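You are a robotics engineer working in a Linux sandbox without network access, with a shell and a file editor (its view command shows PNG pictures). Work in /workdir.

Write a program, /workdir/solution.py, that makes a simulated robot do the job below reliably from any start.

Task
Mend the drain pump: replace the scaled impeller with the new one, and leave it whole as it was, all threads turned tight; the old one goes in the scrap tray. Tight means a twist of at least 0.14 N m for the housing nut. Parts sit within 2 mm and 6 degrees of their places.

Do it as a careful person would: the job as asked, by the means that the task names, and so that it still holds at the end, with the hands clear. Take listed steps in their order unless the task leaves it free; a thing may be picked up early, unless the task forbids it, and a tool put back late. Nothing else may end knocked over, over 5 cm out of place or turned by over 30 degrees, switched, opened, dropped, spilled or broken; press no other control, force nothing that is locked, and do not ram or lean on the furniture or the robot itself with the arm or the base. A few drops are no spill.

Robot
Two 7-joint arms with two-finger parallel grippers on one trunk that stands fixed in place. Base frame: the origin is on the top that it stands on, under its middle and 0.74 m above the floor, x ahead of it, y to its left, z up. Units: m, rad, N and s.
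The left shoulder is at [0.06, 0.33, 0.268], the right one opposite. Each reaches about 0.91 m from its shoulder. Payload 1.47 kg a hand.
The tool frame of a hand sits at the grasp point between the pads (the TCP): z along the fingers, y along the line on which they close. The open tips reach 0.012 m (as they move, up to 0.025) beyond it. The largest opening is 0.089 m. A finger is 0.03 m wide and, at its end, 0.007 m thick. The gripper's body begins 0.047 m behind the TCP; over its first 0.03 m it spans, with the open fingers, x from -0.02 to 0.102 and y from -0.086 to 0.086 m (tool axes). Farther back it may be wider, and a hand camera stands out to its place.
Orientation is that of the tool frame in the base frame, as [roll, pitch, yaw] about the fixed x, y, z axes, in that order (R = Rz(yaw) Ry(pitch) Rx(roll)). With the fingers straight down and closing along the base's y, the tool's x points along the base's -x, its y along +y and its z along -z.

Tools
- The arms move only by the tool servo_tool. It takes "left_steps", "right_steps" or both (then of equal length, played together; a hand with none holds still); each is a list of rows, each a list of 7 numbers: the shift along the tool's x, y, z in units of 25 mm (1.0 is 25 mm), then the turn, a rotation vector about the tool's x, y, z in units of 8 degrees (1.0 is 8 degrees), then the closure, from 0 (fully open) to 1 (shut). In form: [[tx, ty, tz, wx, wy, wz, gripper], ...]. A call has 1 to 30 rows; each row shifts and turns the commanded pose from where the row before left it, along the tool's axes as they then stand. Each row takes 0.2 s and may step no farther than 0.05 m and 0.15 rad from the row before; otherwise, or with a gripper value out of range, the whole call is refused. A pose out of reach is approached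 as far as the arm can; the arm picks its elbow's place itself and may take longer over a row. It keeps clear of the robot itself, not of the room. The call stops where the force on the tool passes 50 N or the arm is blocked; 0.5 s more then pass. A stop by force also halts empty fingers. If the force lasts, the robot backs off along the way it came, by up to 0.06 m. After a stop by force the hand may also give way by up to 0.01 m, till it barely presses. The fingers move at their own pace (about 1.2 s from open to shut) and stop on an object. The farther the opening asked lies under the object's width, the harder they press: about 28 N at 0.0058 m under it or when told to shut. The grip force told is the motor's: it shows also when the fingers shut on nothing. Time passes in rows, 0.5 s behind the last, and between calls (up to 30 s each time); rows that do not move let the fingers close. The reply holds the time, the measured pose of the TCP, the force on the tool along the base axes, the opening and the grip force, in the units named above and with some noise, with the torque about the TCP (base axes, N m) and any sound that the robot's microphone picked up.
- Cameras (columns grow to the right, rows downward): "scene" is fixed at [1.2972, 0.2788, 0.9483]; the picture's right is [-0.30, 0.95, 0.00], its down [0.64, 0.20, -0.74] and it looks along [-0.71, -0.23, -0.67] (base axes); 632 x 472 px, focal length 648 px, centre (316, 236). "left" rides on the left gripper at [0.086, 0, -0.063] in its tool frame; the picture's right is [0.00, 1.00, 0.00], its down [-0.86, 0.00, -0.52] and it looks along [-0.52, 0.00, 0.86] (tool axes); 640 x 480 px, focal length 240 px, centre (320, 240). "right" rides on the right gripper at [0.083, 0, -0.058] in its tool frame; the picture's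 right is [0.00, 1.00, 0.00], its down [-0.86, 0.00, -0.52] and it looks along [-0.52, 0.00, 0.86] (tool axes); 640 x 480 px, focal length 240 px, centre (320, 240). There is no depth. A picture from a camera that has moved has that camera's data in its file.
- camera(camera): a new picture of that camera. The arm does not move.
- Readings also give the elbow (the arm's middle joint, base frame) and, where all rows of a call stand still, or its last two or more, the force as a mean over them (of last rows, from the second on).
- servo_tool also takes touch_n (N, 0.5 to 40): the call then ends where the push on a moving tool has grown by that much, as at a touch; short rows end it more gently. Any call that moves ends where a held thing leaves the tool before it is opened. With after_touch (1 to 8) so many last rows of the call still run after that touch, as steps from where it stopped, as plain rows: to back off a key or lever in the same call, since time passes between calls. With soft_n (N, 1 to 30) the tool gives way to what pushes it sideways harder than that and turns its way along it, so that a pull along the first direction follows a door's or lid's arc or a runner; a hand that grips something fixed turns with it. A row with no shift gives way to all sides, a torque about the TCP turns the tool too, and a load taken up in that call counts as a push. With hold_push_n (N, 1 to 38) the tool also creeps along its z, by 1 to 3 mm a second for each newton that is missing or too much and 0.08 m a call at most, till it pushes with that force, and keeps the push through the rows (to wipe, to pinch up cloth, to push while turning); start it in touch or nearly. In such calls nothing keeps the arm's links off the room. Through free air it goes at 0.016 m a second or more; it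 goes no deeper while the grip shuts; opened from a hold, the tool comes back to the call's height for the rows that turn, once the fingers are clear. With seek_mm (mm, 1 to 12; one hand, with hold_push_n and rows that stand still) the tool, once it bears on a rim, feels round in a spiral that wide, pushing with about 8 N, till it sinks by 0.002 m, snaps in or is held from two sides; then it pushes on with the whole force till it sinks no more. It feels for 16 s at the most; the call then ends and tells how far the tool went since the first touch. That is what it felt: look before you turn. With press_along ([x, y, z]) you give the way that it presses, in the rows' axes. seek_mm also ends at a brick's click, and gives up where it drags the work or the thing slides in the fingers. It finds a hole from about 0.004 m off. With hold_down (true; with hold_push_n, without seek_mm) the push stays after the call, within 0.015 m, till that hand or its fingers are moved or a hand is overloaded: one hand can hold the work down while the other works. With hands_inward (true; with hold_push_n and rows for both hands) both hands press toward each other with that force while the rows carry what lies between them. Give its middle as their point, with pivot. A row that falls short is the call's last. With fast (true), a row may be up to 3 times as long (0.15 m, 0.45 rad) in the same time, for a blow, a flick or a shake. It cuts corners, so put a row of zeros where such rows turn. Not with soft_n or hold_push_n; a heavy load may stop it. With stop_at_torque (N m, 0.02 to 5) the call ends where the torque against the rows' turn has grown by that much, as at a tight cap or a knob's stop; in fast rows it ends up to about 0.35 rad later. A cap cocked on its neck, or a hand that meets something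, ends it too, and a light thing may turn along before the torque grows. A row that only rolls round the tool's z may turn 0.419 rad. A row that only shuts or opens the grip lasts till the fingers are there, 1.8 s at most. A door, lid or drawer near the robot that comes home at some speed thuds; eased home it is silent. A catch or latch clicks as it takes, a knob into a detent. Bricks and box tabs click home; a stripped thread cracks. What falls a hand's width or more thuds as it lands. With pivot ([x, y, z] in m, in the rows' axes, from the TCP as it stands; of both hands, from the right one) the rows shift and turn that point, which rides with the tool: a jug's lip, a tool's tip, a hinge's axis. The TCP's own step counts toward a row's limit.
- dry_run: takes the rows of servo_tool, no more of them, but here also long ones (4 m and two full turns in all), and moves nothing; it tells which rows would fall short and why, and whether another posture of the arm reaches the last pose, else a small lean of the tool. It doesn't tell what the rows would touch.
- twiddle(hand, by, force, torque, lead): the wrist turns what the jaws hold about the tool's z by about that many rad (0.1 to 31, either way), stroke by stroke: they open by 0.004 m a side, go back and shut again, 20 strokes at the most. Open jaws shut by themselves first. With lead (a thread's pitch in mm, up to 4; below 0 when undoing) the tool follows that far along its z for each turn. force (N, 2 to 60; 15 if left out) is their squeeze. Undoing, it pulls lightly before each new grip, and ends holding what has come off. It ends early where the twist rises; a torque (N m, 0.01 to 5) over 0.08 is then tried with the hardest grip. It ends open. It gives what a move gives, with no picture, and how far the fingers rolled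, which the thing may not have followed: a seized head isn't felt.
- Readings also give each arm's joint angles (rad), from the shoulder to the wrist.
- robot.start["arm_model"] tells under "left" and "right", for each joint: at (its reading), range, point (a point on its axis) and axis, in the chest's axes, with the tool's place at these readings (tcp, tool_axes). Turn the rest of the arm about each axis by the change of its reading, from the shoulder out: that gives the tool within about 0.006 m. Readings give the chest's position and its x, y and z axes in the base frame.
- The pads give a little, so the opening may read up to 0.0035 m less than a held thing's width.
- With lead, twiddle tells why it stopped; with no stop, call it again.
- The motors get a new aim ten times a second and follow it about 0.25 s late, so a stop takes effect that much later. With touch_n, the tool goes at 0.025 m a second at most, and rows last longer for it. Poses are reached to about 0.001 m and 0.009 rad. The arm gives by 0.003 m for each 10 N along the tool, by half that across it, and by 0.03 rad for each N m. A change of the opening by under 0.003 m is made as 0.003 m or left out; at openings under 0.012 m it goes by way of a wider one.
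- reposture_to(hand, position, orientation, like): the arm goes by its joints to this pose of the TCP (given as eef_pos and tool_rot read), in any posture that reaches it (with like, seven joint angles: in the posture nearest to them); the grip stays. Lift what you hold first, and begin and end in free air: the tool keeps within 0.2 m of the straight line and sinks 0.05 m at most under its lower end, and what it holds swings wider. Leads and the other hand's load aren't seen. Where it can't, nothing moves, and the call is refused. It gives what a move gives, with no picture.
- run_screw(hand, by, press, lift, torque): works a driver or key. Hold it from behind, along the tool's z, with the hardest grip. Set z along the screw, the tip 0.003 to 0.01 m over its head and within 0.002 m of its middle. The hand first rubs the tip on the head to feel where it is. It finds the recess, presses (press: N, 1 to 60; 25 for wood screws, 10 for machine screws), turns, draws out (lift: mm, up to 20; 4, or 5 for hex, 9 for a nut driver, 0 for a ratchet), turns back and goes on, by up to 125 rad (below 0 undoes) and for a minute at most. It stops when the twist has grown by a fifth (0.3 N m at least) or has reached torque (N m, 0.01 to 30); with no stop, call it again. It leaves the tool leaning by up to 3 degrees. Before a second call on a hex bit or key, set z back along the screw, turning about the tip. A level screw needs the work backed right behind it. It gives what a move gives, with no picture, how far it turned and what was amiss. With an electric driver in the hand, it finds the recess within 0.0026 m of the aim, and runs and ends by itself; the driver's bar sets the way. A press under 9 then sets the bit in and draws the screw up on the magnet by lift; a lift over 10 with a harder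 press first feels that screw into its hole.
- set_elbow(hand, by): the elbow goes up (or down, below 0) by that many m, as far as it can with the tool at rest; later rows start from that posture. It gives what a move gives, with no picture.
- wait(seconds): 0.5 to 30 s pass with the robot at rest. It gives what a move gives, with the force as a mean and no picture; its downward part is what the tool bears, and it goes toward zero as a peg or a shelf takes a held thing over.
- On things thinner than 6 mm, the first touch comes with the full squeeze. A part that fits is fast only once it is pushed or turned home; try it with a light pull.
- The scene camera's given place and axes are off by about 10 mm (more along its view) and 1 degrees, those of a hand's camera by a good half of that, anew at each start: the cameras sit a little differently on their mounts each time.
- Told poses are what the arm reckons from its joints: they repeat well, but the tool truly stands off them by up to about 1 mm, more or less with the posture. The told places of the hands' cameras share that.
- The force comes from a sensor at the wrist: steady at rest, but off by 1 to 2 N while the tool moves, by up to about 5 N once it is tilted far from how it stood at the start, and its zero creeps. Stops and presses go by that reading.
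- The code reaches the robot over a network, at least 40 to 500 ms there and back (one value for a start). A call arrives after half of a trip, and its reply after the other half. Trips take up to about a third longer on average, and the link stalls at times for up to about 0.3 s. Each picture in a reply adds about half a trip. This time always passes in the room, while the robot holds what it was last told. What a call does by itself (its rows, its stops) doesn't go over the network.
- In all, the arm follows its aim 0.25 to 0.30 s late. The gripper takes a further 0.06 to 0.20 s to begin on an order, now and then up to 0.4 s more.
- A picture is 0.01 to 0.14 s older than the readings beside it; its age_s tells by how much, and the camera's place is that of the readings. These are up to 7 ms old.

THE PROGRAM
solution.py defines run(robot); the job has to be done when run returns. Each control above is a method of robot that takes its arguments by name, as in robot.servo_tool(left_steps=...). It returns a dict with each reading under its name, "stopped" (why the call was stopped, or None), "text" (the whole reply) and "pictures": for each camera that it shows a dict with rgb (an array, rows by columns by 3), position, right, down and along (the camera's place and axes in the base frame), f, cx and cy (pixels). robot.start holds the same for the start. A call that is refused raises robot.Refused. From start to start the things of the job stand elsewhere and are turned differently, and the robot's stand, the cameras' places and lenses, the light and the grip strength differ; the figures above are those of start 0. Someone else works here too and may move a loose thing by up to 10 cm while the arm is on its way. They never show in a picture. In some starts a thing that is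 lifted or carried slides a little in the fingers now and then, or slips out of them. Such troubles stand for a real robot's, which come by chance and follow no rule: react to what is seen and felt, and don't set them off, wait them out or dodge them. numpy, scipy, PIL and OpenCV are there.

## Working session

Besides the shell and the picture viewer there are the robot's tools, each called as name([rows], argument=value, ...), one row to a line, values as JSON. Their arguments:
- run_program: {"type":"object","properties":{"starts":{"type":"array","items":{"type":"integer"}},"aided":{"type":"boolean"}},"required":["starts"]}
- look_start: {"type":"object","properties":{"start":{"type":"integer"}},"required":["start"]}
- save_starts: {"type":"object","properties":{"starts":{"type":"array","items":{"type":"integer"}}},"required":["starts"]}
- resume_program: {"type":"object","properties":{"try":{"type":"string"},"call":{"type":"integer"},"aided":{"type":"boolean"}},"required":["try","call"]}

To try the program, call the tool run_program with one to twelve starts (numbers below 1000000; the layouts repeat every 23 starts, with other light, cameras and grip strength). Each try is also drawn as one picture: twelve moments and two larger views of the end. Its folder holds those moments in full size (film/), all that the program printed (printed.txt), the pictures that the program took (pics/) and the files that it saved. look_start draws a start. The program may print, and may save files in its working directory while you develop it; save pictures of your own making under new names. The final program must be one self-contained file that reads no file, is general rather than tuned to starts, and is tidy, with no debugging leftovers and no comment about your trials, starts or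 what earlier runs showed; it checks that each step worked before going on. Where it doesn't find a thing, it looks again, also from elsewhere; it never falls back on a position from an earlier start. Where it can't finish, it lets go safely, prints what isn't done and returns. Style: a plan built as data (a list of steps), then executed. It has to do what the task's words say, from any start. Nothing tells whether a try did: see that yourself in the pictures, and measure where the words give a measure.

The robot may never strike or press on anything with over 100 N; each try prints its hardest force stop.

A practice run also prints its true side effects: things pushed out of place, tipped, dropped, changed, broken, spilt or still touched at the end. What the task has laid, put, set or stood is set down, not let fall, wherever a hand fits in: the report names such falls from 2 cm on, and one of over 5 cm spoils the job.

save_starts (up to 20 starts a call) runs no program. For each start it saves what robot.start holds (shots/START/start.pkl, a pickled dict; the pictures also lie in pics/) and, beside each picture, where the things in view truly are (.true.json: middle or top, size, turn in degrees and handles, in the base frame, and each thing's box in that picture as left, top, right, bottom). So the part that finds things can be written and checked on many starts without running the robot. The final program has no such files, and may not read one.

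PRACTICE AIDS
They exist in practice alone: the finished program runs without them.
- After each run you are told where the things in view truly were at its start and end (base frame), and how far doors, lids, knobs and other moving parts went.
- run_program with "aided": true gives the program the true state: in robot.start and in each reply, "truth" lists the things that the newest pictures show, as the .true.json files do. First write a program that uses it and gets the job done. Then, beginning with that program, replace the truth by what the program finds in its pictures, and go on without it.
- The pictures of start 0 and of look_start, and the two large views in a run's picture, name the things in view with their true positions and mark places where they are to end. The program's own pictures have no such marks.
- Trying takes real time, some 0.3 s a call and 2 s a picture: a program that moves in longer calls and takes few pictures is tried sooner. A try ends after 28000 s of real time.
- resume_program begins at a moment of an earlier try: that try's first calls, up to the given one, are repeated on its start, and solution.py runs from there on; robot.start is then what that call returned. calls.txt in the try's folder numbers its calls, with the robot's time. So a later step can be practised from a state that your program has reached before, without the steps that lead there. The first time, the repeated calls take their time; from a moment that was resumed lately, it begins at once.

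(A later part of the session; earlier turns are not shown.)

```bash
cd /workdir; sed -n 1,360p src/d_job.py
```

```text
# ---------------------------------------------------------------------------- the job

HOVER = 0.055                 # of an empty hand over a part
LOW = 0.02                    # of a held part over the table
OVER_GUIDE = 0.013            # of a held part over the studs or the shaft
UPRIGHT = (0.0,)
ANY_TILT = tuple(np.radians([0, -10, 10, -20, 20]))
CROSS_TILTS = tuple(np.radians([-33, -25, -17, -10, 0, 15, 30, 44, 52, 60, 68]))
SWEEPS = ((-1.5, -0.7, 0.1, 0.75, 1.3), (-1.1, -0.3, 0.45, 1.05, 1.45))
FIRM_STEPS = 5                # the twist wavers as the fingers slide over a nut's flats, so it is read this often
ATTEMPTS = 12


def neck_poses(kind, foot, axis, yaws, tilts):
    """Poses of the tool, with their costs, in which the fingers are round the neck of a part."""
    align = Rotation.from_rotvec(np.arccos(axis[2]) * heading(azimuth(axis) + np.pi / 2)).as_matrix()
    poses = []
    for tilt, yaw in product(tilts, yaws):
        axes, slant = align @ pointing_down(yaw, tilt), abs(np.sin(tilt))
        poses.append((foot + (kind.pinch + FINGER_WIDTH / 2 * slant) * axis - FINGERTIP * axes[:, 2], axes, 4 * slant))
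    return poses


def cross_poses(part, yaws, most=180):
    """Poses in which the fingers' lower corners are round the drum of a toppled part that stands out most.

    Only those count from which tilting the tool leaves the part leaning by so many degrees at most.
    """
    radius, level = max(((radius, (bottom + top) / 2) for radius, bottom, top in part.drums),
                        key=lambda drum: 2 * drum[0] + drum[1] * part.axis[2])
    handle = part.foot + level * part.axis
    depth = min(handle[2] - lowest(part.foot, part.axis, part.drums) - 0.0025, 1.2 * radius)
    poses = []
    for tilt, yaw in product(CROSS_TILTS, yaws):
        axes, inset = pointing_down(yaw, tilt), depth / (np.cos(tilt) + abs(np.sin(tilt)))
        tips = handle + axes @ (np.sign(tilt) * (FINGER_WIDTH / 2 - inset), (part.middle - handle) @ axes[:, 1], inset)
        last_tilt, lean = righting(part.axis @ axes)
        skew = abs(part.axis @ axes[:, 1] * (part.axis @ heading(yaw)))
        if np.degrees(lean) <= most:
            poses.append((tips - FINGERTIP * axes[:, 2], axes, 3 * lean + 12 * skew + (abs(tilt) + abs(last_tilt)) / 2))
    return poses


def rescue_ways(part):
    """Openings of the jaws, each with its poses, for taking up a fallen part; the first one stands it up."""
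    kind, ways = part.kind, []
    if part.lean < 0.8 or kind is HOUSING:
        ways += [(kind.opening, neck_poses(kind, part.foot, part.axis, YAWS, ANY_TILT))]
    if kind is not HOUSING:
        yaws = azimuth(part.axis) + np.array(YAWS)
        across = yaws if abs(part.axis[2]) > 0.97 else yaws[::12]
        ways += [(2 * kind.radius + 0.012, cross_poses(part, across, kind.steady)),
                 (2 * kind.radius + 0.012, cross_poses(part, across)),
                 (np.hypot(2 * kind.radius, kind.height) + 0.008, cross_poses(part, yaws))]
    return ways


class Job:
    """The steps of the job. Each one starts from the known state, so it can be tried again."""

    def __init__(self, robot):
        self.room, link = Room(), Link(robot)
        self.arms = self.room.arms = [Arm(name, link, self.room) for name in ("left", "right")]
        self.worker = None
        self.views = []
        self.parts = {}
        self.kept_free = {}

    @property
    def hands(self):
        return self.worker, self.room.other(self.worker)

    def use(self, arm):
        self.room.other(arm).park()
        return arm

    # finding out how things stand

    def sweep(self, bearings):
        """Take pictures of the table with each hand in turn, from high above it."""
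        arms = sorted(self.arms, key=lambda arm: arm.side * arm.point[1])
        shoulders = {arm: np.clip(arm.joints[0], -1.6, 1.4) for arm in arms}
        for arm in arms:
            arm.travel([arm.raised(shoulders[arm], -0.7)])
        for arm in arms:
            for bearing in bearings:
                arm.travel([arm.raised(shoulders[arm], bearing)])
                self.views.append(arm.look())
            arm.travel([arm.raised(shoulders[arm], -0.7)])

    def read_views(self):
        """Map the table and what stands on it from the sweeps' pictures; gives the new impeller's foot."""
        table = map_table(self.views)
        if self.room.pump is None:
            middle, bearing, score = spot_pump(self.views, table)
            if score < 1.0:
                raise Trouble("the pump is not in sight")
            pump = Thing("pump", middle, ((PUMP_RADIUS, 0.0, 0.112),), bearing + np.pi)
        else:
            pump = self.room.pump
        elsewhere = on_table(table) & (distance_map(pump.foot) > 0.09)
        tray, tray_sure = peak(tray_score(self.views) * elsewhere)
        impeller, impeller_sure = peak(impeller_score(self.views) * elsewhere)
        leaflet = spot_leaflet(table, pump.foot)
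        if tray_sure < 1.5 or impeller_sure < 0.6 or leaflet is None:
            raise Trouble("the scrap tray, the new impeller or the leaflet is not in sight")
        self.room.table, self.room.pump, self.room.leaflet = table, pump, leaflet
        self.room.tray = Box("scrap tray", tray, size=TRAY_SIZE, hollow=True)
        return impeller

    def survey(self):
        """Map the table from the pictures so far, or else from more of them; gives the new impeller's foot."""
        if self.views:
            with suppress(Trouble):
                return self.read_views()
        self.sweep(SWEEPS[bool(self.views)])
        return self.read_views()

    def look_at(self, point, height, arms, earlier=()):
        """A view of a point from above, from another side than the earlier ones; None where no arm gets there."""
        poses, eyes = [], []
        for rise, yaw, slant in product((0.0, 0.04, 0.08), YAWS, (0.0, 0.055)):
            tool = at_height(point, height + rise) + (slant - 0.045) * heading(yaw)
            likeness = ramp(min([np.pi] + [abs(wrap(yaw - view.yaw)) for view in earlier]), 2.0, 0.0)
            poses.append((tool, pointing_down(yaw), 30 * (rise + slant) + 5 * likeness))
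            eyes.append(tool + 0.085 * heading(yaw) + 0.06 * UP)
        seen = self.room.in_sight(point, np.array(eyes), self.room.things(closely=True))
        poses = [(tool, axes, cost + 8 * (not clear)) for (tool, axes, cost), clear in zip(poses, seen)]
        for arm in arms:
            postures = arm.postures(poses, arm.opening, self.room.things(), backs=(), least=0.015)
            with suppress(NoWay):
                if postures:
                    self.use(arm).travel(postures)
                    return arm.look()
        return None

    def calibrate_on_pump(self, arm):
        pump, views = self.room.pump, []
        for height in (0.2, 0.165, 0.165, 0.19, 0.17, 0.18):
            view = self.look_at(pump.foot + 0.12 * UP, height, [arm], views)
            views += [view] if view else []
            fit = len(views) >= 4 and calibrate(views, pump.foot, pump.yaw, 0.02)
            if fit:
                arm.mount[:], pump.foot, pump.yaw = fit
                arm.tint = housing_tint(views, pump.foot)
                return
        raise Trouble(f"the {arm.name} hand has no good view of the nuts")

    def measure(self):
        """Choose the working arm, set both cameras right and list the parts."""
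        pump = self.room.pump
        grips = nut_seats(pump.foot, pump.yaw) + (NUT.pinch + FINGERTIP) * UP

        def fitness(arm):
            turning_room = min(arm.turning_room(grip)[1] for grip in grips)
            shoulder_room = float(self.room.clearance(arm.pivots[1], []))
            return min(turning_room, 1.2) + 4 * min(shoulder_room, 0.16) - abs(apart(arm.base.foot, pump.foot) - 0.4)

        self.worker = max(self.arms, key=fitness)
        for arm in self.hands[::-1]:
            if arm.tint is None:
                self.calibrate_on_pump(arm)
        self.list_parts(self.survey())
        self.find_tray()

    def list_parts(self, new_impeller):
        pump = self.room.pump

        def add(name, kind, colour, locator, place, yaw=0.0):
            home = at_height(place, kind.seat)
            self.parts[name] = Part(name, home, kind.drums, yaw, UP, colour, kind, locator, home, yaw)
            return self.parts[name]

        for name, seat in zip(NUTS, nut_seats(pump.foot, pump.yaw)):
            add(name, NUT, View.golden, locate_nut, seat)
        add("scaled impeller", IMPELLER, View.mottled, locate_scaled, pump.foot)
        new = add("new impeller", IMPELLER, View.plain, locate_impeller, pump.foot, pump.yaw + np.pi / 6)
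        new.foot, new.place = new_impeller, "table"
        housing = add("housing", HOUSING, View.plain, locate_housing, pump.foot, pump.yaw)
        housing.grip_yaws = [yaw for yaw in np.radians([0, 120, -120])
                             if self.grips(self.worker, housing, yaws=[housing.yaw + yaw])]
        self.room.parts, self.room.pump_body = list(self.parts.values()), pump_body(pump.foot, pump.yaw)
        for part, takers in ((housing, [self.worker]), (new, self.arms)):
            for spot in islice(self.free_spots(part, takers), 1):
                self.kept_free[part.kind] = Thing("spot", spot, ((max(part.radius, 0.04), 0.0, 0.0),))

    def lookouts(self, point):
        """Points to look at: the given one from two sides, and then ever farther ones all over the table."""
        spots = GRID[::36, ::36][self.room.table[::36, ::36] > 0]
        return [at_height(point, 0.0)] * 2 + list(spots[np.argsort(distance_map(point, spots))])

    def find_tray(self):
        tray, views = self.room.tray, []
        for point in self.lookouts(tray.foot):
            view = self.look_at(point + 0.03 * UP, 0.2, self.hands, views[-1:])
            found = view and locate_tray(view, Area(point, 0.15))
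            views += [view] if view else []
            if found:
                tray.foot, tray.yaw = found
                return
        raise DeadEnd("the scrap tray cannot be found")

    def locate(self, view, part, reach, yaw=None):
        """Measure exactly where an upright part stands. True if it is within reach of where it was."""
        twins = [each.foot for each in self.room.things([part]) if each.colour is part.colour]
        found = part.locator(view, Area(part.foot, reach, twins, yaw))
        if found:
            part.foot, part.yaw = found
        return bool(found)

    def sighting(self, views, part, near):
        return Sighting(views, part, near, self.room.things([part], closely=True) + [arm.base for arm in self.arms])

    def spot(self, views, part, area):
        """The likeliest place for a part's middle on the table or on the pump, or None."""
        inland, pump = self.room.inland(), self.room.pump.foot

        def bearing(points):
            cells = np.moveaxis(points[..., :2] - GRID[0, 0, :2], -1, 0) / CELL
            low = (ndimage.map_coordinates(inland, cells, order=0) > 0.006 + points[..., 2]) & (points[..., 2] < 0.03)
            open_air = self.room.clearance(points, [arm.base for arm in self.arms]) > 0
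            return (low | (distance_map(pump, points) < 0.06 + part.radius)) & open_air

        others = self.room.things([part], closely=True) + [arm.base for arm in self.arms]
        middle, score = spot_part(views, part, others, area, bearing)
        return middle if score > 0.3 else None

    def inspect(self, part, guess):
        """Look at a place from three sides. True if the part is there; its pose is then noted."""
        views = []
        for _ in range(3):
            view = self.look_at(guess, 0.11 + guess[2], self.hands, views)
            views += [view] if view else []
            guess = self.spot(views, part, Area(at_height(guess, 0.0), 0.05)) if views else None
            if guess is None:
                return False
        sighting = self.sighting(views, part, guess)
        foot, axis = sighting.pose()
        if sighting.match(foot, axis) < 0.6:
            return False
        part.foot, part.axis, part.place = foot, axis, "fallen"
        floor = self.room.floor_under(part.middle)
        if lowest(foot, axis, part.drums) < floor + 0.006:
            self.settle(part, floor, views[-1])
        return True

    def settle(self, part, floor, view):
        """Bring the pose of a part that touches the floor under it in line with how it can lie there."""
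        middle, rest = part.middle, min(np.radians(part.kind.rests), key=lambda rest: abs(rest - part.lean))
        clear = self.room.clearance(middle, self.room.things([part], closely=True)) > part.radius + 0.006
        if abs(rest - part.lean) < 0.27 and (rest > 1 or (clear and rest == 0)):
            part.axis = leaning(azimuth(part.axis), rest)
        part.foot = middle - part.kind.height / 2 * part.axis
        part.foot[2] += floor - lowest(part.foot, part.axis, part.drums)
        if part.lean == 0 and floor == 0 and self.locate(view, part, 0.006):
            part.place = "table"

    def search(self, part):
        """Find a part that is not where it should be, wherever it lies and however."""
        part.place, views, points = "lost", [], self.lookouts(part.foot)
        for count in (8, len(points)):
            checked = []
            for point in points[:count]:
                view = self.look_at(point + 0.01 * UP, 0.2, self.hands, views[-1:])
                guess = self.spot([view], part, Area(point, 0.25, checked)) if view else None
                views += [view] if view else []
                if guess is not None:
                    if self.inspect(part, guess):
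                        return
                    checked.append(guess)
        raise DeadEnd(f"the {part.name} cannot be found")

    # picking up and setting down

    def grips(self, arm, part, foot=None, yaws=None, tilts=UPRIGHT):
        """The postures, best first, in which an arm's fingers are round an upright part's neck."""
        foot = part.foot if foot is None else foot
        yaws = part.yaw + np.array(part.grip_yaws) if yaws is None else yaws
        things = self.room.things(but=[part, self.room.pump if foot[2] > 0.03 else None])
        return arm.postures(neck_poses(part.kind, foot, UP, yaws, tilts), part.kind.opening, things)

    def grasp(self, arm, part, grip, widths):
        """From before a part, go in round it and shut the jaws on it. A loose part that is missed is lost."""
        place, part.place = part.place, "pump" if part.place == "pump" else "lost"
        touched = arm.move(grip.point, touch_n=6)
        if touched and np.linalg.norm(grip.point - arm.point) > 0.003:
            raise Trouble(f"the fingers met something on their way to the {part.name}")
        arm.play(arm.jaws(0.0))
        if not widths[0] - 0.003 < arm.width < widths[1] + 0.003:
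            raise Trouble(f"the {part.name} is not between the fingers")
        part.place = place

    def note_hold(self, arm, part):
        """Note how a gripped part sits in the jaws, which centre it between them."""
        middle, axis = (part.middle - arm.point) @ arm.axes * (1, 0, 1), part.axis @ arm.axes
        arm.hold = Hold(part, middle - part.kind.height / 2 * axis, axis, part.yaw - yaw_of(arm.axes),
                        arm.width, exact=part.place != "fallen")
        part.place = "hand"
        self.room.fit_pump()

    def lift(self, arm, part):
        """Take the gripped part off what bears it."""
        place = part.place
        rise = {"pump": part.kind.guide + OVER_GUIDE - part.foot[2], "table": LOW}.get(place, 0.035)
        self.note_hold(arm, part)
        if arm.back(rise, touch_n=20):
            part.place = place if place == "pump" else "lost"
            arm.release()
            raise Trouble(f"the {part.name} is stuck")

    def pick(self, arm, part, grips):
        """Pick an upright part off the pump or, after a last look, off the table."""
        self.use(arm).play(arm.jaws(part.kind.opening))
        grip = arm.travel(grips, HOVER)
        if part.place == "table":
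            if not self.locate(arm.look(), part, 0.015, part.yaw):
                part.place = "lost"
                raise Trouble(f"the {part.name} is not where it was")
            grip.point = neck_poses(part.kind, part.foot, UP, [yaw_of(grip.axes)], [tilt_of(grip.axes)])[0][0]
            arm.move(grip.backed(HOVER))
        self.grasp(arm, part, grip, [part.kind.neck] * 2)
        self.lift(arm, part)

    def rescue_grips(self, part, ways, margins=(0.002, -0.003)):
        """An arm, an opening and postures for taking up a part as it has fallen; None if there are none."""
        things = self.room.things([part], closely=True)
        for least, (opening, poses), arm in product(margins, ways, self.hands):
            grips = arm.postures(poses, opening, things, (0.025, HOVER), least)
            if grips:
                return arm, opening, grips
        return None

    def rescue(self, part):
        """Take up a fallen part and set it on a free spot, as near to upright as one grip allows."""
        way = self.rescue_grips(part, rescue_ways(part))
        if way is None:
            neighbours = [each for each in self.room.parts if each.place == "table"
                          and apart(each.foot, part.foot) < each.radius + part.radius + 0.05]
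            if not neighbours:
                part.place = "lost"
                raise Trouble(f"the {part.name} cannot be reached where it lies")
            self.take(self.worker, min(neighbours, key=lambda each: apart(each.foot, part.foot)))
            self.lay_down(self.worker)
            return
        arm, opening, grips = way
        self.use(arm).play(arm.jaws(opening))
        self.grasp(arm, part, arm.travel(grips, HOVER), (0.013, opening - 0.006))
        self.lift(arm, part)
        self.lay_down(arm, self.worker)

    def recover(self, part):
        """Get a part that has gone astray to stand on the table again."""
        for _ in range(6):
            if part.place == "lost":
                self.search(part)
            if part.place != "fallen":
                return
            self.rescue(part)
        raise Trouble(f"the {part.name} does not stand up")
```

```bash
cd /workdir; sed -n 361,700p src/d_job.py
```

```text
    def take(self, arm, part):
        """Get a part upright into an arm's jaws, by way of a free spot where it cannot be had so."""
        for holder in self.arms:
            hold = holder.hold
            if hold and not (holder is arm and hold.part is part and hold.exact and abs(hold.axis[0]) < 0.05):
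                self.lay_down(holder, arm)
        self.recover(part)
        if part.place != "hand" and not self.grips(arm, part):
            options = [(each, self.grips(each, part, tilts=ANY_TILT)) for each in (arm, self.room.other(arm))]
            options = [(each, grips) for each, grips in options if grips]
            if options:
                helper, grips = min(options, key=lambda option: round(abs(tilt_of(option[1][0].axes)), 2))
                self.pick(helper, part, grips)
                self.lay_down(helper, arm)
            elif part.place == "table":
                part.place = "fallen"
                self.rescue(part)
                self.recover(part)
        if part.place != "hand":
            grips = self.grips(arm, part)
            if not grips:
                raise Trouble(f"the {part.name} is out of reach")
            self.pick(arm, part, grips)

    def free_spots(self, part, takers):
        """Bare spots, the open ones near a part's home first, where all the takers have room to grip it."""
        inland = self.room.inland()
        space = ndimage.distance_transform_edt((self.room.table > 1.5) | (inland == 0)) * CELL
        for thing in self.room.things():
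            space = np.minimum(space, distance_map(thing.foot) - thing.radius)
        needed = max(part.drums[0][0] + 0.008, 0.033)
        cost = distance_map(part.home) + 0.1 * ramp(space, needed + 0.012, needed)
        cost += 0.3 * ramp(GRID[..., 0], 0.1, -0.05) + 0.15 * ramp(inland, 0.18, 0.05) + 0.2 * ramp(inland, 0.06, 0.04)
        for kind, kept in self.kept_free.items():
            cost += 2.0 * (kind is not part.kind) * (distance_map(kept.foot) < kept.radius + needed)
        free = (space > needed) & (inland > 0.04) & (np.indices(space.shape) % 3 == 0).all(0)
        offered, headroom = [], self.room.clearance(GRID[free] + 0.15 * UP, [arm.base for arm in self.arms])
        for spot in GRID[free][np.argsort(cost[free] + 0.3 * ramp(headroom, 0.2, 0.06))]:
            in_range = all(0.2 < apart(spot, arm.base.foot) < 0.66 and abs(arm.bearing(spot)) < 2.0 for arm in takers)
            if in_range and all(apart(spot, other) > 0.03 for other in offered):
                choices = ({round(yaw_of(grip.axes), 2) for grip in self.grips(arm, part, spot, YAWS[::2])}
                           for arm in takers)
                if all(len(yaws) >= 5 for yaws in choices):
                    offered.append(spot)
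                    yield spot

    def placings(self, arm, spot, yaws, tilt=None):
        """The postures, best first, in which the held part comes to rest on a spot, as upright as can be."""
        hold, poses = arm.hold, []
        for yaw in yaws:
            axes = pointing_down(yaw, righting(hold.axis)[0] if tilt is None else tilt)
            foot, axis = axes @ hold.foot, axes @ hold.axis
            fingers = FINGERTIP * axes[2, 2] - FINGER_WIDTH / 2 * abs(axes[2, 0])
            bottom = min(lowest(foot, axis, hold.part.drums), fingers)
            poses.append((spot - at_height(foot, bottom), axes, 0.0))
        things = self.room.things(but=[self.room.pump]) if spot[2] > 0.03 else self.room.things() + self.room.pump_body
        return arm.postures(poses, hold.width + 0.012, things)

    def can_be_stood(self, part, spot, axis):
        """True if a part that is let go on a spot with its axis so stands, or topples so that it can be stood up."""
        if axis[2] > np.cos(np.radians(part.kind.steady + 5)):
            return True
        axis = leaning(azimuth(axis), np.radians(part.kind.rests[1]))
        lying = replace(part, foot=spot - lowest(spot, axis, part.drums) * UP, axis=axis)
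        return self.rescue_grips(lying, rescue_ways(lying)[:1], [0.008]) is not None

    def lay_down(self, arm, *takers):
        """Set what an arm holds on a free spot, from where it and the takers can pick it up."""
        hold, part = arm.hold, arm.hold.part
        choices = (righting(hold.axis)[0], True), (0.0, True), (0.0, False)
        for (tilt, choosy), spot in product(choices, islice(self.free_spots(part, {arm, *takers}), 12)):
            yaws = [yaw for yaw in YAWS
                    if not choosy or self.can_be_stood(part, spot, pointing_down(yaw, tilt) @ hold.axis)]
            goals = self.placings(arm, spot, yaws, tilt)
            if goals:
                break
        else:
            raise Trouble(f"there is no free spot for the {part.name}")
        if self.lower(arm, self.carry(arm, goals, LOW)) > 0.011:
            self.room.strays.append(Thing("something", spot, ((0.03, 0.0, 0.03),)))
            raise Trouble(f"something is in the way under the {part.name}")
        self.let_go(arm, "table", 0.0)

    def carry(self, arm, goals, back):
        """Bring the held part to some way before one of the postures; gives that posture's point."""
        self.use(arm)
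        for goal, bend in product(goals[:16], (0.0, 1.0, 2.0)):
            if arm.skim(goal, back, bend):
                return goal.point
        return arm.travel(goals, back).point

    def lower(self, arm, point, gently=0.012, beyond=0.007):
        """Come down until the held part touches something; gives how far above the point that was."""
        rows = arm.line(point + gently * UP, pace=0.005)
        rows += [arm.row(shift=-0.0012 * UP @ arm.aim[1])] * round((gently + beyond) / 0.0012)
        arm.play(rows + arm.still(), touch_n=3.5)
        return arm.point[2] - point[2]

    def let_go(self, arm, place, level):
        """Open the jaws and back off; look whether the part has stayed as it was set."""
        hold, part = arm.hold, arm.hold.part
        part.foot, part.axis = at_height(arm.point + arm.axes @ hold.foot, level), UP
        part.yaw, part.place = yaw_of(arm.axes) + hold.yaw, place if hold.exact else "lost"
        self.room.fit_pump()
        arm.release()
        arm.back(HOVER)
        if not hold.exact:
            return
        view = arm.look()
        if self.sighting([view], part, part.middle).match(part.foot, UP) < 0.4 and not self.locate(view, part, 0.003):
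            part.place = "lost"
            raise Trouble(f"the {part.name} has not stayed where it was set")

    def insert(self, part, goals, depth, slack):
        """Lower the held part onto its stud, studs or shaft, feeling round for them if it bears on a tip."""
        arm = self.worker
        point = self.carry(arm, goals, depth + OVER_GUIDE)
        self.lower(arm, point, depth + 0.005, 0.005)
        for turn in (0.0, 0.03, -0.06) if part.kind is HOUSING else (0.0,):
            if arm.point[2] > point[2] + slack:
                if turn:
                    arm.play(arm.roll(turn) + arm.still())
                arm.play(arm.still(), hold_push_n=8, seek_mm=4)
        if not -0.004 < arm.point[2] - point[2] < slack:
            arm.move(at_height(arm.point, max(point[2] + depth, arm.point[2]) + OVER_GUIDE))
            self.lay_down(arm)
            raise Trouble(f"the {part.name} did not go on")

    # the steps

    def lay_aside(self, part):
        if part.place != "table":
            self.take(self.worker, part)
            self.lay_down(self.worker)

    def tray_spot(self, arm, part):
        """A spot on the tray's floor where an arm can lay a part, and the tool's tilt for it; or None."""
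        middle = at_height(self.room.tray.foot, TRAY_FLOOR)
        outward = unit((middle - arm.base.foot) * (1, 1, 0))
        for tilt, shift in product(ANY_TILT, (0.0, 0.01, -0.01)):
            if self.grips(arm, part, middle + shift * outward, YAWS, [tilt]):
                return middle + shift * outward, tilt
        return None

    def lies_in_tray(self, part):
        """Look for the tray; true if a part lies on its floor."""
        self.find_tray()
        return self.room.floor_under(part.middle) > 0 and lowest(part.foot, part.axis, part.drums) < TRAY_FLOOR + 0.006

    def scrap(self, part):
        if part.place == "lost":
            self.search(part)
        if part.place != "hand" and self.lies_in_tray(part):
            part.place = "tray"
            return
        arm = next((arm for arm in self.hands if self.tray_spot(arm, part)), None)
        if arm is None:
            raise Trouble("the scrap tray is out of reach")
        self.take(arm, part)
        spot, tilt = self.tray_spot(arm, part) or (at_height(self.room.tray.foot, TRAY_FLOOR), 0.0)
        if self.lower(arm, self.carry(arm, self.placings(arm, spot, YAWS, tilt), TRAY_SIZE[2] + 0.005)) > 0.011:
            self.lay_down(arm)
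            raise Trouble(f"something is in the way under the {part.name}")
        self.let_go(arm, "tray", TRAY_FLOOR)
        if not self.lies_in_tray(part):
            part.place = "lost"
            raise Trouble("the scrap tray is not where it was")

    def seat(self, part):
        """Lower the new impeller onto its shaft, or the housing onto its studs."""
        arm = self.worker
        self.take(arm, part)
        turns = np.arange(6) * np.pi / 3 if part.kind is IMPELLER else np.zeros(1)
        goals = self.placings(arm, part.home, part.home_yaw + turns - arm.hold.yaw)
        if not goals:
            self.lay_down(arm)
            raise Trouble(f"the {part.name} cannot be seated as it is held")
        self.insert(part, goals, part.kind.guide - part.kind.seat, 0.002)
        self.let_go(arm, "pump", part.kind.seat)
        self.kept_free.pop(part.kind, None)

    def turning_place(self, nut):
        posture, span = self.worker.turning_room(nut.home + (NUT.pinch + FINGERTIP) * UP)
        if posture is None:
            raise Trouble(f"there is no room to turn the {nut.name}")
        return posture, span

    def regrip(self, nut, posture, roll):
        """With open jaws round a nut on its stud, roll to so far from a posture; then shut them."""
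        arm = self.worker
        yaw = yaw_of(posture.axes)
        rows = arm.jaws(NUT.opening) + arm.line(posture.point, pointing_down(yaw_of(arm.aim[1])))
        arm.play(rows + arm.roll(roll - wrap(yaw_of(arm.aim[1]) - yaw)) + [arm.row()])
        rest = arm.twist
        arm.play(arm.jaws(0.0))
        if abs(arm.width - NUT.neck) > 0.0035:
            raise Trouble(f"the {nut.name} is not between the fingers")
        return rest

    def reach_nut(self, nut, posture):
        arm = self.use(self.worker)
        arm.play(arm.jaws(NUT.opening))
        arm.travel([posture], 0.035)
        if arm.move(posture.point, touch_n=6):
            raise Trouble(f"the fingers met something on their way down to the {nut.name}")

    def stroke(self, nut, angle, pace=ROLL_ROW, **guards):
        """Turn the gripped nut, leading it along its thread. True where a guard ended the turn."""
        arm = self.worker
        wrist, yaw = arm.joints[6], yaw_of(arm.axes)
        lead = [arm.row(shift=(0, 0, -angle * PITCH / (2 * np.pi)))]
        stopped = arm.play(lead + arm.roll(angle, pace) + arm.still(), **guards)
        roughly = arm.side * (wrist - arm.joints[6])
        nut.turned += roughly + wrap(yaw_of(arm.axes) - yaw - roughly)
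        return stopped

    def unscrew(self, nut):
        if nut.place != "pump":
            return
        arm = self.worker
        posture, span = self.turning_place(nut)
        self.reach_nut(nut, posture)
        for _ in range(int(1.6 * THREAD_TURN / (2 * span)) + 1):
            self.regrip(nut, posture, -span)
            self.stroke(nut, 2 * span)
            if nut.turned > THREAD_TURN - 2 and not arm.shift(0.005 * UP, pace=0.0008, touch_n=4):
                nut.foot = nut.home + (THREAD_LENGTH + 0.005) * UP
                self.lift(arm, nut)
                return
        raise Trouble(f"the {nut.name} does not come off")

    def start_nut(self, nut, posture, span):
        """Set a nut on its stud, down to where the thread begins, and turn it in."""
        arm = self.worker
        self.take(arm, nut)
        start = nut.home + THREAD_LENGTH * UP
        goal = replace(posture, point=start - posture.axes @ arm.hold.foot)
        self.insert(nut, [goal], NUT.guide - start[2], 0.003)
        arm.hold, nut.place, nut.foot, nut.turned = None, "pump", nut.home, THREAD_TURN
        self.stroke(nut, -span)

    def tighten(self, nut, posture):
        """Turn a seated nut on in small steps; gives in how many of them it took more than a tight twist."""
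        rest, twists = self.regrip(nut, posture, 0.4), []
        while len(twists) < 7 or (len(twists) < 16 and max(twists) > 0.04):
            self.stroke(nut, -0.05)
            twists.append(self.worker.twist - rest)
        return sum(twist > TIGHT + 0.01 for twist in twists)

    def screw_on(self, nut):
        posture, span = self.turning_place(nut)
        if nut.place == "pump":
            self.reach_nut(nut, posture)
        else:
            self.start_nut(nut, posture, span)
        firm = 0
        for _ in range(int(1.6 * THREAD_TURN / (2 * span)) + 5):
            self.regrip(nut, posture, span)
            if nut.turned > 5:
                stopped = self.stroke(nut, -min(2 * span, nut.turned - 3), stop_at_torque=0.12)
            else:
                stopped = self.stroke(nut, -2 * span, 0.1, stop_at_torque=0.08)
            firm += self.tighten(nut, posture) if stopped else 0
            if firm >= FIRM_STEPS:
                break
        if not firm:
            raise Trouble(f"the {nut.name} does not come tight")
        self.worker.release()
        self.worker.shift(0.04 * UP)

    def withdraw(self):
        for arm in self.arms:
            arm.park()

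    # when a step goes wrong

    def attempt(self, step, *arguments):
        """Run a step, again after trouble. True once it has worked."""
        for arm in self.arms:
            arm.tried.clear()
        for tries in range(ATTEMPTS):
            try:
                for arm in self.arms if tries else ():
                    arm.back_out()
                step(self, *arguments)
                return True
            except Trouble as trouble:
                print(f"  {trouble}")
            except DeadEnd as end:
                print(f"  {end}")
                break
        return False

    def give_up(self):
        for arm in self.arms:
            arm.back_out()
            if arm.hold:
                self.lay_down(arm)
        self.withdraw()


NUTS = ("first nut", "second nut", "third nut")
PLAN = [
    ("survey the table", Job.survey),
    ("measure the pump", Job.measure),
    *[step for nut in NUTS for step in ((f"unscrew the {nut}", Job.unscrew, nut),
                                        (f"lay the {nut} aside", Job.lay_aside, nut))],
    ("lift the housing off and lay it aside", Job.lay_aside, "housing"),
    ("put the scaled impeller in the scrap tray", Job.scrap, "scaled impeller"),
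    ("set the new impeller on the shaft", Job.seat, "new impeller"),
    ("set the housing on the studs", Job.seat, "housing"),
    *[(f"screw the {nut} on tight", Job.screw_on, nut) for nut in NUTS],
    ("take the hands away", Job.withdraw),
]


def run(robot):
    job = Job(robot)
    for done, (title, step, *names) in enumerate(PLAN):
        print(title)
        if not job.attempt(step, *(job.parts[name] for name in names)):
            job.attempt(Job.give_up)
            print("Not done: " + "; ".join(title for title, *_ in PLAN[done:]))
            return
    print("The pump is mended.")
```

```bash
cd /workdir; ls runs | tail -15; cat harness.py; cat probes.py; cat scratch/svt.py; cat scratch/svshow.py
```

```text
034_start302
034_start303
034_start307
034_start308
034_start319
035_start414
035_start416
035_start419
035_start421
035_start424
035_start425
035_start427
035_start428
035_start429
035_start431
"""development harness: records calls, compares locators with the truth, replays a recording"""
import sys,os,pickle,time,traceback,builtins,importlib.util
import numpy as np
np.set_printoptions(precision=4,suppress=True,linewidth=250)
def load(path):
    out=[]
    with open(path,'rb') as f:
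        while True:
            try: out.append(pickle.load(f))
            except EOFError: return out
class Done(Exception): pass
class Rec:
    class Refused(Exception): pass
    def __init__(s,robot,replay=None,upto=0,out='.'):
        s.robot=robot; s.old=replay; s.upto=upto; s.n=0; s.k=0; s.job=None
        s.start=replay[0] if replay else robot.start; s.last=s.start; s.truth=s.start.get('truth'); s.title=''
        s.f=open(out+'/log.pkl','wb') if robot else None; s.txt=open(out+'/log.txt','w',buffering=1)
        s.dump(s.start); s.meddle=None
    def dump(s,x):
        if s.f: pickle.dump(x,s.f); s.f.flush()
    def note(s,*a): s.txt.write(' '.join(map(str,a))+'\n')
    def __getattr__(s,tool):
        def call(**kw):
            s.k+=1
            if s.old and s.n<s.upto:
                if s.k>=len(s.old): raise Done()
                t,k,o=s.old[s.k]
                if t!=tool: s.note('REPLAY MISMATCH',s.k,t,tool); raise Done('mismatch at %d: %s vs %s'%(s.n,t,tool))
            elif s.robot is None: raise Done()
            else:
                try: o=s.meddle(tool,kw) if s.meddle else getattr(s.robot,tool)(**kw)
                except s.robot.Refused as e: o=str(e)
            s.dump((tool,kw,o))
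            if isinstance(o,str): s.note('REFUSED',tool,{k:np.round(v,3).tolist() for k,v in kw.items() if k in('position','like')},o); raise s.Refused(o)
            s.n+=1
            if 'left_eef_pos' in o: s.last=o
            if o.get('truth') is not None: s.truth=o['truth']
            s.line(tool,kw,o); return o
        return call
    def line(s,tool,kw,o):
        if tool=='camera': s.note(s.n,'camera',kw['camera']); return
        h=kw.get('hand') or ('left' if 'left_steps' in kw else 'right'); rows=kw.get(h+'_steps')
        g={k:v for k,v in kw.items() if k in('touch_n','stop_at_torque','hold_push_n','seek_mm')}
        if 'seek_mm' in kw: s.note('  SEEK',[l for l in o['text'].split('\n') if not l.startswith(('left_','right_','chest','time'))])
        d=''
        if rows: r=np.array(rows); d=f"{len(rows)}r dz{r[:,2].sum()*25:.1f} roll{np.radians(r[:,5].sum()*8):.2f} g{r[-1,6]:.2f}"
        elif 'like' in kw: d='like'+str(np.round(kw['like'],2).tolist())
        ex={k:v for k,v in o.items() if not k.startswith(('left','right','chest','stop')) and k not in('text','truth','pictures','time_s','stopped')}
        s.note(s.n,f"t{o['time_s']:.0f}",h[0],tool[:5],d,g or '','p',o[h+'_eef_pos'],'q',np.round(o[h+'_joint angles'],2).tolist(),'F',o[h+'_contact_force'],'Tz',o[h+'_torque'][2],'w',o[h+'_gripper_width'],o[h+'_finger_force'],(o['stopped'] or '').split('; the comm')[0].replace('stopped in ','!').replace(f' ({h} hand)','')[:70],ex or '',s.held(h))
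    def true(s,name,near):
        key={'housing':'pump housing'}.get(name,'housing nut' if 'nut' in name else name); c=[]
        for t in s.truth or []:
            if t['name']==key and 'centre' in t:
                yaw=np.radians(t['yaw']); p=np.array(t['centre'],float)
                if key=='pump housing': yaw-=np.pi/2; p[:2]-=0.006*np.array([np.cos(yaw),np.sin(yaw)])
                p[2]-={'pump housing':.025,'housing nut':.0145}.get(key,.013)
                c.append((p,yaw,t['tilt']))
        return min(c,key=lambda x:np.linalg.norm(x[0]-near)) if c else None
    def held(s,h):
        if not s.job: return ''
        a=s.job.arms[h=='right']
        if not a.hold: return ''
        from scipy.spatial.transform import Rotation
        p=np.array(s.last[h+'_eef_pos']); R=Rotation.from_euler('xyz',s.last[h+'_tool_rot']).as_matrix()
        t=s.true(a.hold.part.name,p)
        if t is None: return ''
        h=a.hold.part.kind.height/2; return f"HELD {np.round((R.T@(t[0]+[0,0,h]-p)-a.hold.foot-h*a.hold.axis)*1e3,1).tolist()} tilt {t[2]}"
def drive(robot,assist=False,replay=None,upto=0,out='.',hook=None):
    spec=importlib.util.spec_from_file_location('main','/workdir/main.py'); M=importlib.util.module_from_spec(spec); sys.modules['main']=M; spec.loader.exec_module(M)
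    if robot: open(out+'/main_used.py','w').write(open('/workdir/main.py').read())
    r=Rec(robot,load(replay) if replay else None,upto,out)
    init=M.Job.__init__
    def i2(self,rb): init(self,rb); r.job=self
    M.Job.__init__=i2
    def pr(*a):
        t=' '.join(map(str,a)); r.note('##',t)
        if t.startswith(' ') or t[0].isupper(): builtins.print(f"[{r.n} t{r.last['time_s']:.0f} {r.title}]",t)
        else: r.title=t
    M.print=pr
    loc=M.Job.locate
    def l2(self,view,part,reach,yaw=None):
        foot=part.foot.copy(); ok=loc(self,view,part,reach,yaw); f=(part.foot,part.yaw) if ok else None; t=r.true(part.name,foot)
        if t is None: r.note('  LOC',part.name,reach,f); return ok
        per={'housing':2*np.pi,'new impeller':np.pi/3}.get(part.name)
        inside=M.apart(t[0],foot)<reach
        e=None if f is None else (np.round((f[0]-t[0])*1e3,1).tolist(),round(float(np.degrees(M.wrap(f[1]-t[1],per))),1) if per else '')
        bad=(f is None and inside) or (f is not None and (M.apart(f[0],t[0])>(0.005 if 'scaled' in part.name else 0.002) or (part.name=='housing' and abs(e[1])>1.5)))
        r.note('  LOC',part.name,part.place,reach,'err',e,'off',np.round((t[0]-foot)*1e3,1).tolist(),'tilt',t[2],'MISS' if bad else '')
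        return ok
    M.Job.locate=l2
    mt=M.Sighting.match
    def m2(self,*a): v=mt(self,*a); r.note('  MATCH %.2f'%v,self.kind.radius,self.near); return v
    M.Sighting.match=m2
    ins=M.Job.inspect
    def n2(self,part,guess):
        ok=ins(self,part,guess); t=r.true(part.name,guess); mid=t and t[0]+part.kind.height/2*M.UP
        if ok: M.print('  ~found',part.name,part.place,'lean %.0f'%np.degrees(part.lean),'true',t and t[2],'at',((part.middle-self.room.pump.foot)*1e3).round().astype(int).tolist(),'err',t and ((part.middle-mid)*1e3).round(1).tolist())
        else: M.print('  ~not at',guess.round(3),'true',t and (mid,t[2]))
        return ok
    M.Job.inspect=n2
    sk=M.Arm.skim
    def s2(self,*a): v=sk(self,*a); r.note('  SKIM',v); return v
    M.Arm.skim=s2
    cal=M.calibrate
    def c2(*a):
        f=cal(*a); t=r.true('housing',a[1]); r.note('  CAL',f,t); return f
    M.calibrate=c2
    if hook: hook(M,r)
    t0=time.process_time()
    try: M.run(r)
    except Done as e: builtins.print('replay ended',e)
    except Exception: builtins.print(traceback.format_exc()[-1500:]); r.note(traceback.format_exc())
    builtins.print('end t',r.last['time_s'],'calls',r.n,'cpu',round(time.process_time()-t0))
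    return M,r

import numpy as np
def slips(chance=0.4,most=6,only=''):
  def hook(M,r):
    rng=np.random.default_rng(); st=dict(hold=None,at=None,n=0,way=0.0)
    def meddle(tool,kw):
        call=getattr(r.robot,tool)
        if tool=='camera' or not r.job: return call(**kw)
        h=kw.get('hand') or ('left' if 'left_steps' in kw else 'right'); arm=r.job.arms[h=='right']
        if not arm.hold or 'hold_push_n' in kw: return call(**kw)
        if arm.hold is not st['hold']:
            go=rng.random()<chance*(1 if arm.hold.exact else 0.3) and st['n']<most and only in arm.hold.part.name
            st.update(hold=arm.hold,way=0.0,at=rng.uniform(0.02,0.24) if go else None)
        if st['at'] is None or kw.get('touch_n')==3.5: return call(**kw)
        p0=arm.point
        if tool=='servo_tool':
            rows=kw[h+'_steps']; way=st['way']+np.cumsum(np.linalg.norm(np.array(rows)[:,:3],axis=1))*0.025; st['way']=way[-1]
            if way[-1]<st['at']: return call(**kw)
            kw={**kw,h+'_steps':rows[:int(np.argmax(way>=st['at']))+1]}; o=call(**kw)
        else:
            o=call(**kw); st['way']+=np.linalg.norm(np.array(o[h+'_eef_pos'])-p0)
            if st['way']<st['at']: return o
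        st['n']+=1; st['at']=None
        r.robot.servo_tool(**{h+'_steps':[[0]*6+[float(1-(arm.hold.width+0.006)/M.WIDEST)]]+[[0]*6+[float(1-(arm.hold.width+0.006)/M.WIDEST)]]*2})
        o=dict(r.robot.servo_tool(**{h+'_steps':[[0]*6+[float(1-(arm.hold.width+0.006)/M.WIDEST)]]})); o['stopped']='the held thing left the tool'; r.n+=2
        arm.opening=arm.hold.width+0.006
        M.print('  ~DROP',arm.hold.part.name,((np.array(o[h+'_eef_pos'])+arm.axes@arm.hold.foot-r.job.room.pump.foot)*1e3).round().astype(int).tolist())
        return o
    r.meddle=meddle
  return hook

def tightness(M,r):
    import pickle
    out=[]
    def probe(job,nut):
        arm=job.worker; posture,span=job.turning_place(nut); job.reach_nut(nut,posture)
        def yaw():
            r.camera(camera=arm.name)
            c=[x for x in r.truth if x['name']=='housing nut' and 'centre' in x and M.apart(x['centre'],nut.home)<0.01]
            return float(M.wrap(c[0]['yaw']-y0,360)) if c else np.nan
        y0=0; y0=yaw(); rec=dict(name=nut.name,span=span); out.append(rec)
        def steps(a,n,roll):
            rest=job.regrip(nut,posture,roll); L=[]
            for _ in range(n):
                job.stroke(nut,a); L.append((yaw(),arm.twist-rest,arm.width))
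            return L
        def loosen():
            for _ in range(4):
                if yaw()>30: return
                job.regrip(nut,posture,-0.4); job.stroke(nut,0.8)
        if nut.name.startswith('first'):
            rec['undo']=steps(0.05,14,-0.4); loosen()
            job.regrip(nut,posture,0.4); job.stroke(nut,-np.radians(yaw()-30)); rec['fine']=steps(-0.04,16,0.4)
        loosen()
        for _ in range(4):
            job.regrip(nut,posture,span)
            if job.stroke(nut,-2*span,0.1,stop_at_torque=0.08): break
        rec['stop']=yaw(); rec['grip']=float(arm.reading('finger_force'))
        rec['passes']=[steps(-0.05,16,0.4) for _ in range(3)]
        pickle.dump(out,open('tight.pkl','wb'))
        arm.release(); arm.shift(0.04*M.UP)
    M.PLAN[2:]=[('probe',probe,n) for n in M.NUTS[:2]]
import sys; sys.path.insert(0,'/workdir/scratch')
from svall import *
import importlib.util
mod=sys.argv[1]; part=int(sys.argv[2]); augs=sys.argv[3].split(',')
spec=importlib.util.spec_from_file_location('mm',mod); M=importlib.util.module_from_spec(spec); sys.modules['mm']=M; spec.loader.exec_module(M)
AUG=dict(n=(0,0,1,0),w=(.06,.05,1,0),c=(-.06,-.05,1,0),wd=(.06,.05,.7,2),g=(-.04,.05,1,0),m=(.04,-.05,1,0),b=(0,0,1.35,0))
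def aug(p,a,rng):
    r,y,g,n=AUG[a]; q=dict(p); q['rgb']=np.clip(p['rgb']*np.exp([r,0,-y])*g+rng.normal(0,n+1e-9,p['rgb'].shape),0,255).round(); return q
cases=[(s,load10(run)) for s,run in surveys().items()][part::2]
for s,P in cases:
    T=data.truth(s%23); (c,yaw),=T['pump housing'][:1]; mid=M.at_height(c,0)-0.006*M.heading(np.radians(yaw-90)); line=[]
    leaf=pickle.load(open('/workdir/scratch/leaf.pkl','rb'))[s%23]
    for a in augs:
        rng=np.random.default_rng(0); V=[M.View(aug(p,a,rng),np.zeros(6)) for p in P]
        table=M.map_table(V); pm,b,sc=M.spot_pump(V,table); el=M.on_table(table)&(M.distance_map(mid)>0.09)
        tr,ts=M.peak(M.tray_score(V)*el); im,isc=M.peak(M.impeller_score(V)*el); lf=M.spot_leaflet(table,mid); bad=''
        if pm is None or M.apart(pm,mid)>0.015 or sc<1: bad+=' PUMP%.1f'%sc
        if M.apart(tr,T['scrap tray'][0][0])>0.03 or ts<1.5: bad+=' TRAY%.1f'%ts
        if M.apart(im,T['new impeller'][0][0])>0.015 or isc<0.6: bad+=' IMP%.1f'%isc
        if lf is None: bad+=' NOLEAF'; le=0
        else:
            le=M.apart(lf,leaf)*1e3; ye=abs(np.degrees(M.wrap(lf[2]-leaf[2])))
            if le>22 or ye>4: bad+=' LEAF%.0f/%.0f'%(le,ye)
        line.append(f"{a}:{sc:.1f}/{isc:.1f}/{le:.0f}"+bad)
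    print(s,' | '.join(line),flush=True)
import sys; sys.path.insert(0,'/workdir/scratch')
from svall import *
AUG=dict(n=(0,0,1,0),w=(.06,.05,1,0),c=(-.06,-.05,1,0),wd=(.06,.05,.7,2),g=(-.04,.05,1,0),m=(.04,-.05,1,0),b=(0,0,1.35,0))
def aug(p,a,rng):
    r,y,g,n=AUG[a]; q=dict(p); q['rgb']=np.clip(p['rgb']*np.exp([r,0,-y])*g+rng.normal(0,n+1e-9,p['rgb'].shape),0,255).round(); return q
S=surveys(); T=[]; L=pickle.load(open('/workdir/scratch/leaf.pkl','rb'))
for arg in sys.argv[1:]:
    s,a=arg.split(':'); s=int(s); rng=np.random.default_rng(0); V=[M.View(aug(p,a,rng),np.zeros(6)) for p in load10(S[s])]
    table=M.map_table(V); g=np.clip(table/table.max(),0,1)**0.5*255; im=np.dstack([g,g,(table>0)*255]).astype(np.uint8)
    mid=np.array(data.truth(s%23)['pump housing'][0][0])
    for lf,col in((L[s%23],(0,255,0)),(M.spot_leaflet(table,mid),(255,0,0))):
        if lf is None: continue
        pts=[M.at_height(lf,0)+u*0.21*M.heading(lf[2])+v*0.193*M.heading(lf[2]+np.pi/2) for u,v in((-1,0),(1,0),(1,1),(-1,1))]
        cv2.polylines(im,[((np.array(pts)[:,:2]-M.GRID[0,0,:2])/M.CELL)[:,::-1].round().astype(np.int32)],True,col,1)
    im=np.ascontiguousarray(im[:300,40:460][::-1,::-1]); cv2.putText(im,arg,(5,15),0,.5,(255,255,0)); T.append(im)
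T+=[T[0]*0]*(-len(T)%3); cv2.imwrite('/tmp/s.png',np.vstack([np.hstack(T[i:i+3]) for i in range(0,len(T),3)])[:,:,::-1])
```

```bash
cd /workdir; ls runs/035_start427 runs/035_start427/film; cat runs/035_start427/printed.txt; tail -30 runs/035_start427/calls.txt | cut -c1-250; cat scratch/rp.py; cat scratch/svall.py | head -40
```

```text
runs/035_start427:
calls.txt
film
film.png
pics
printed.txt
solution.py

runs/035_start427/film:
00_0s.png
01_35s.png
02_85s.png
03_122s.png
04_174s.png
05_248s.png
06_382s.png
07_529s.png
08_655s.png
09_769s.png
10_951s.png
11_1091s.png
survey the table
measure the pump
unscrew the first nut
lay the first nut aside
unscrew the second nut
lay the second nut aside
unscrew the third nut
lay the third nut aside
lift the housing off and lay it aside
put the scaled impeller in the scrap tray
set the new impeller on the shaft
set the housing on the studs
screw the first nut on tight
  the first nut is not between the fingers
screw the second nut on tight
  the second nut slipped out of the fingers
  the left arm falls short
  there is no room to turn the second nut
  there is no room to turn the second nut
  there is no room to turn the second nut
  there is no room to turn the second nut
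  there is no room to turn the second nut
  there is no room to turn the second nut
  there is no room to turn the second nut
  there is no room to turn the second nut
  there is no room to turn the second nut
  there is no room to turn the second nut
Not done: screw the second nut on tight; screw the third nut on tight; take the hands away
498 1032.8 s servo_tool
499 1033.8 s servo_tool
500 1035.7 s reposture_to
501 1037.0 s servo_tool
502 1037.0 s camera
503 1038.2 s servo_tool
504 1041.2 s servo_tool
505 1042.7 s servo_tool
506 1044.3 s servo_tool
507 1049.8 s servo_tool
508 1052.3 s reposture_to
509 1052.4 s camera
510 1055.5 s servo_tool
511 1059.1 s reposture_to
512 1061.1 s servo_tool
513 1061.2 s camera
514 1063.7 s servo_tool
515 1067.6 s reposture_to
516 1069.6 s servo_tool
517 1069.7 s camera
518 1072.8 s reposture_to
519 1074.1 s servo_tool
520 1074.2 s camera
521 1077.0 s servo_tool
522 1082.8 s servo_tool
523 1083.6 s servo_tool
524 1084.5 s servo_tool
525 1087.6 s reposture_to
526 1089.5 s reposture_to
527 1091.4 s reposture_to
import sys,glob,json; sys.path.insert(0,'/workdir')
import numpy as np; from PIL import Image
import main as M
def load(run):
    out=[]
    for f in sorted(glob.glob(f'/workdir/runs/{run}/pics/*_*.png')):
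        n,h=f.split('/')[-1][:-4].split('_')
        if int(n)==0 or h=='scene': continue
        p=json.load(open(f[:-3]+'json')); p['rgb']=np.array(Image.open(f).convert('RGB')); p['n']=int(n); p['hand']=h; out.append(p)
    return out
import sys,glob,os,pickle; sys.path.insert(0,'/workdir/scratch')
from rp import *; import cv2, data
np.set_printoptions(precision=3,suppress=True,linewidth=200)
def surveys():
    seen={}
    for d in sorted(glob.glob('/workdir/runs/0[2-9]*_start*')):
        s=int(d.split('start')[1]); f=sorted(x for x in glob.glob(d+'/pics/*_*.png') if not x.split('/')[-1].startswith('000'))
        if len(f)>=18 and int(f[0].split('/')[-1].split('_')[0])<10: seen[s]=d.split('/')[-1]
    return seen
def load10(run,n=10):
    out=[]
    for f in sorted(glob.glob(f'/workdir/runs/{run}/pics/*_*.png'),key=lambda f:int(f.split('/')[-1].split('_')[0])):
        k,h=f.split('/')[-1][:-4].split('_')
        if int(k)==0 or h=='scene': continue
        p=json.load(open(f[:-3]+'json')); p['rgb']=np.array(Image.open(f).convert('RGB')); p['n']=int(k); p['hand']=h; out.append(p)
        if len(out)==n: break
    return out
if __name__=='__main__':
    S=surveys(); print(len(S),sorted(S)); R=[]; lo={'left':[], 'right':[]}
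    for s,run in S.items():
        P=load10(run)
        for h in('left','right'):
            V=[M.View(p,np.zeros(6)) for p in P if p['hand']==h]
            c=np.median([np.median(v.rgb[v.table],0) for v in V if v.table.any()],0); l=np.log(c+3)
            R.append((l[0]-l[1],l[1]-l[2],l[1],s))
            lo[h].append(np.median([v.rgb.mean(-1) for v in V],0)<22)
    R=np.array(R); print(np.percentile(R[:,:3],[0,2,10,50,90,98,100],axis=0)); print(R[R[:,3]==431])
    im=np.hstack([np.mean(lo[h],0) for h in lo]); cv2.imwrite('/tmp/s.png',(im**0.5*255).astype(np.uint8))
```

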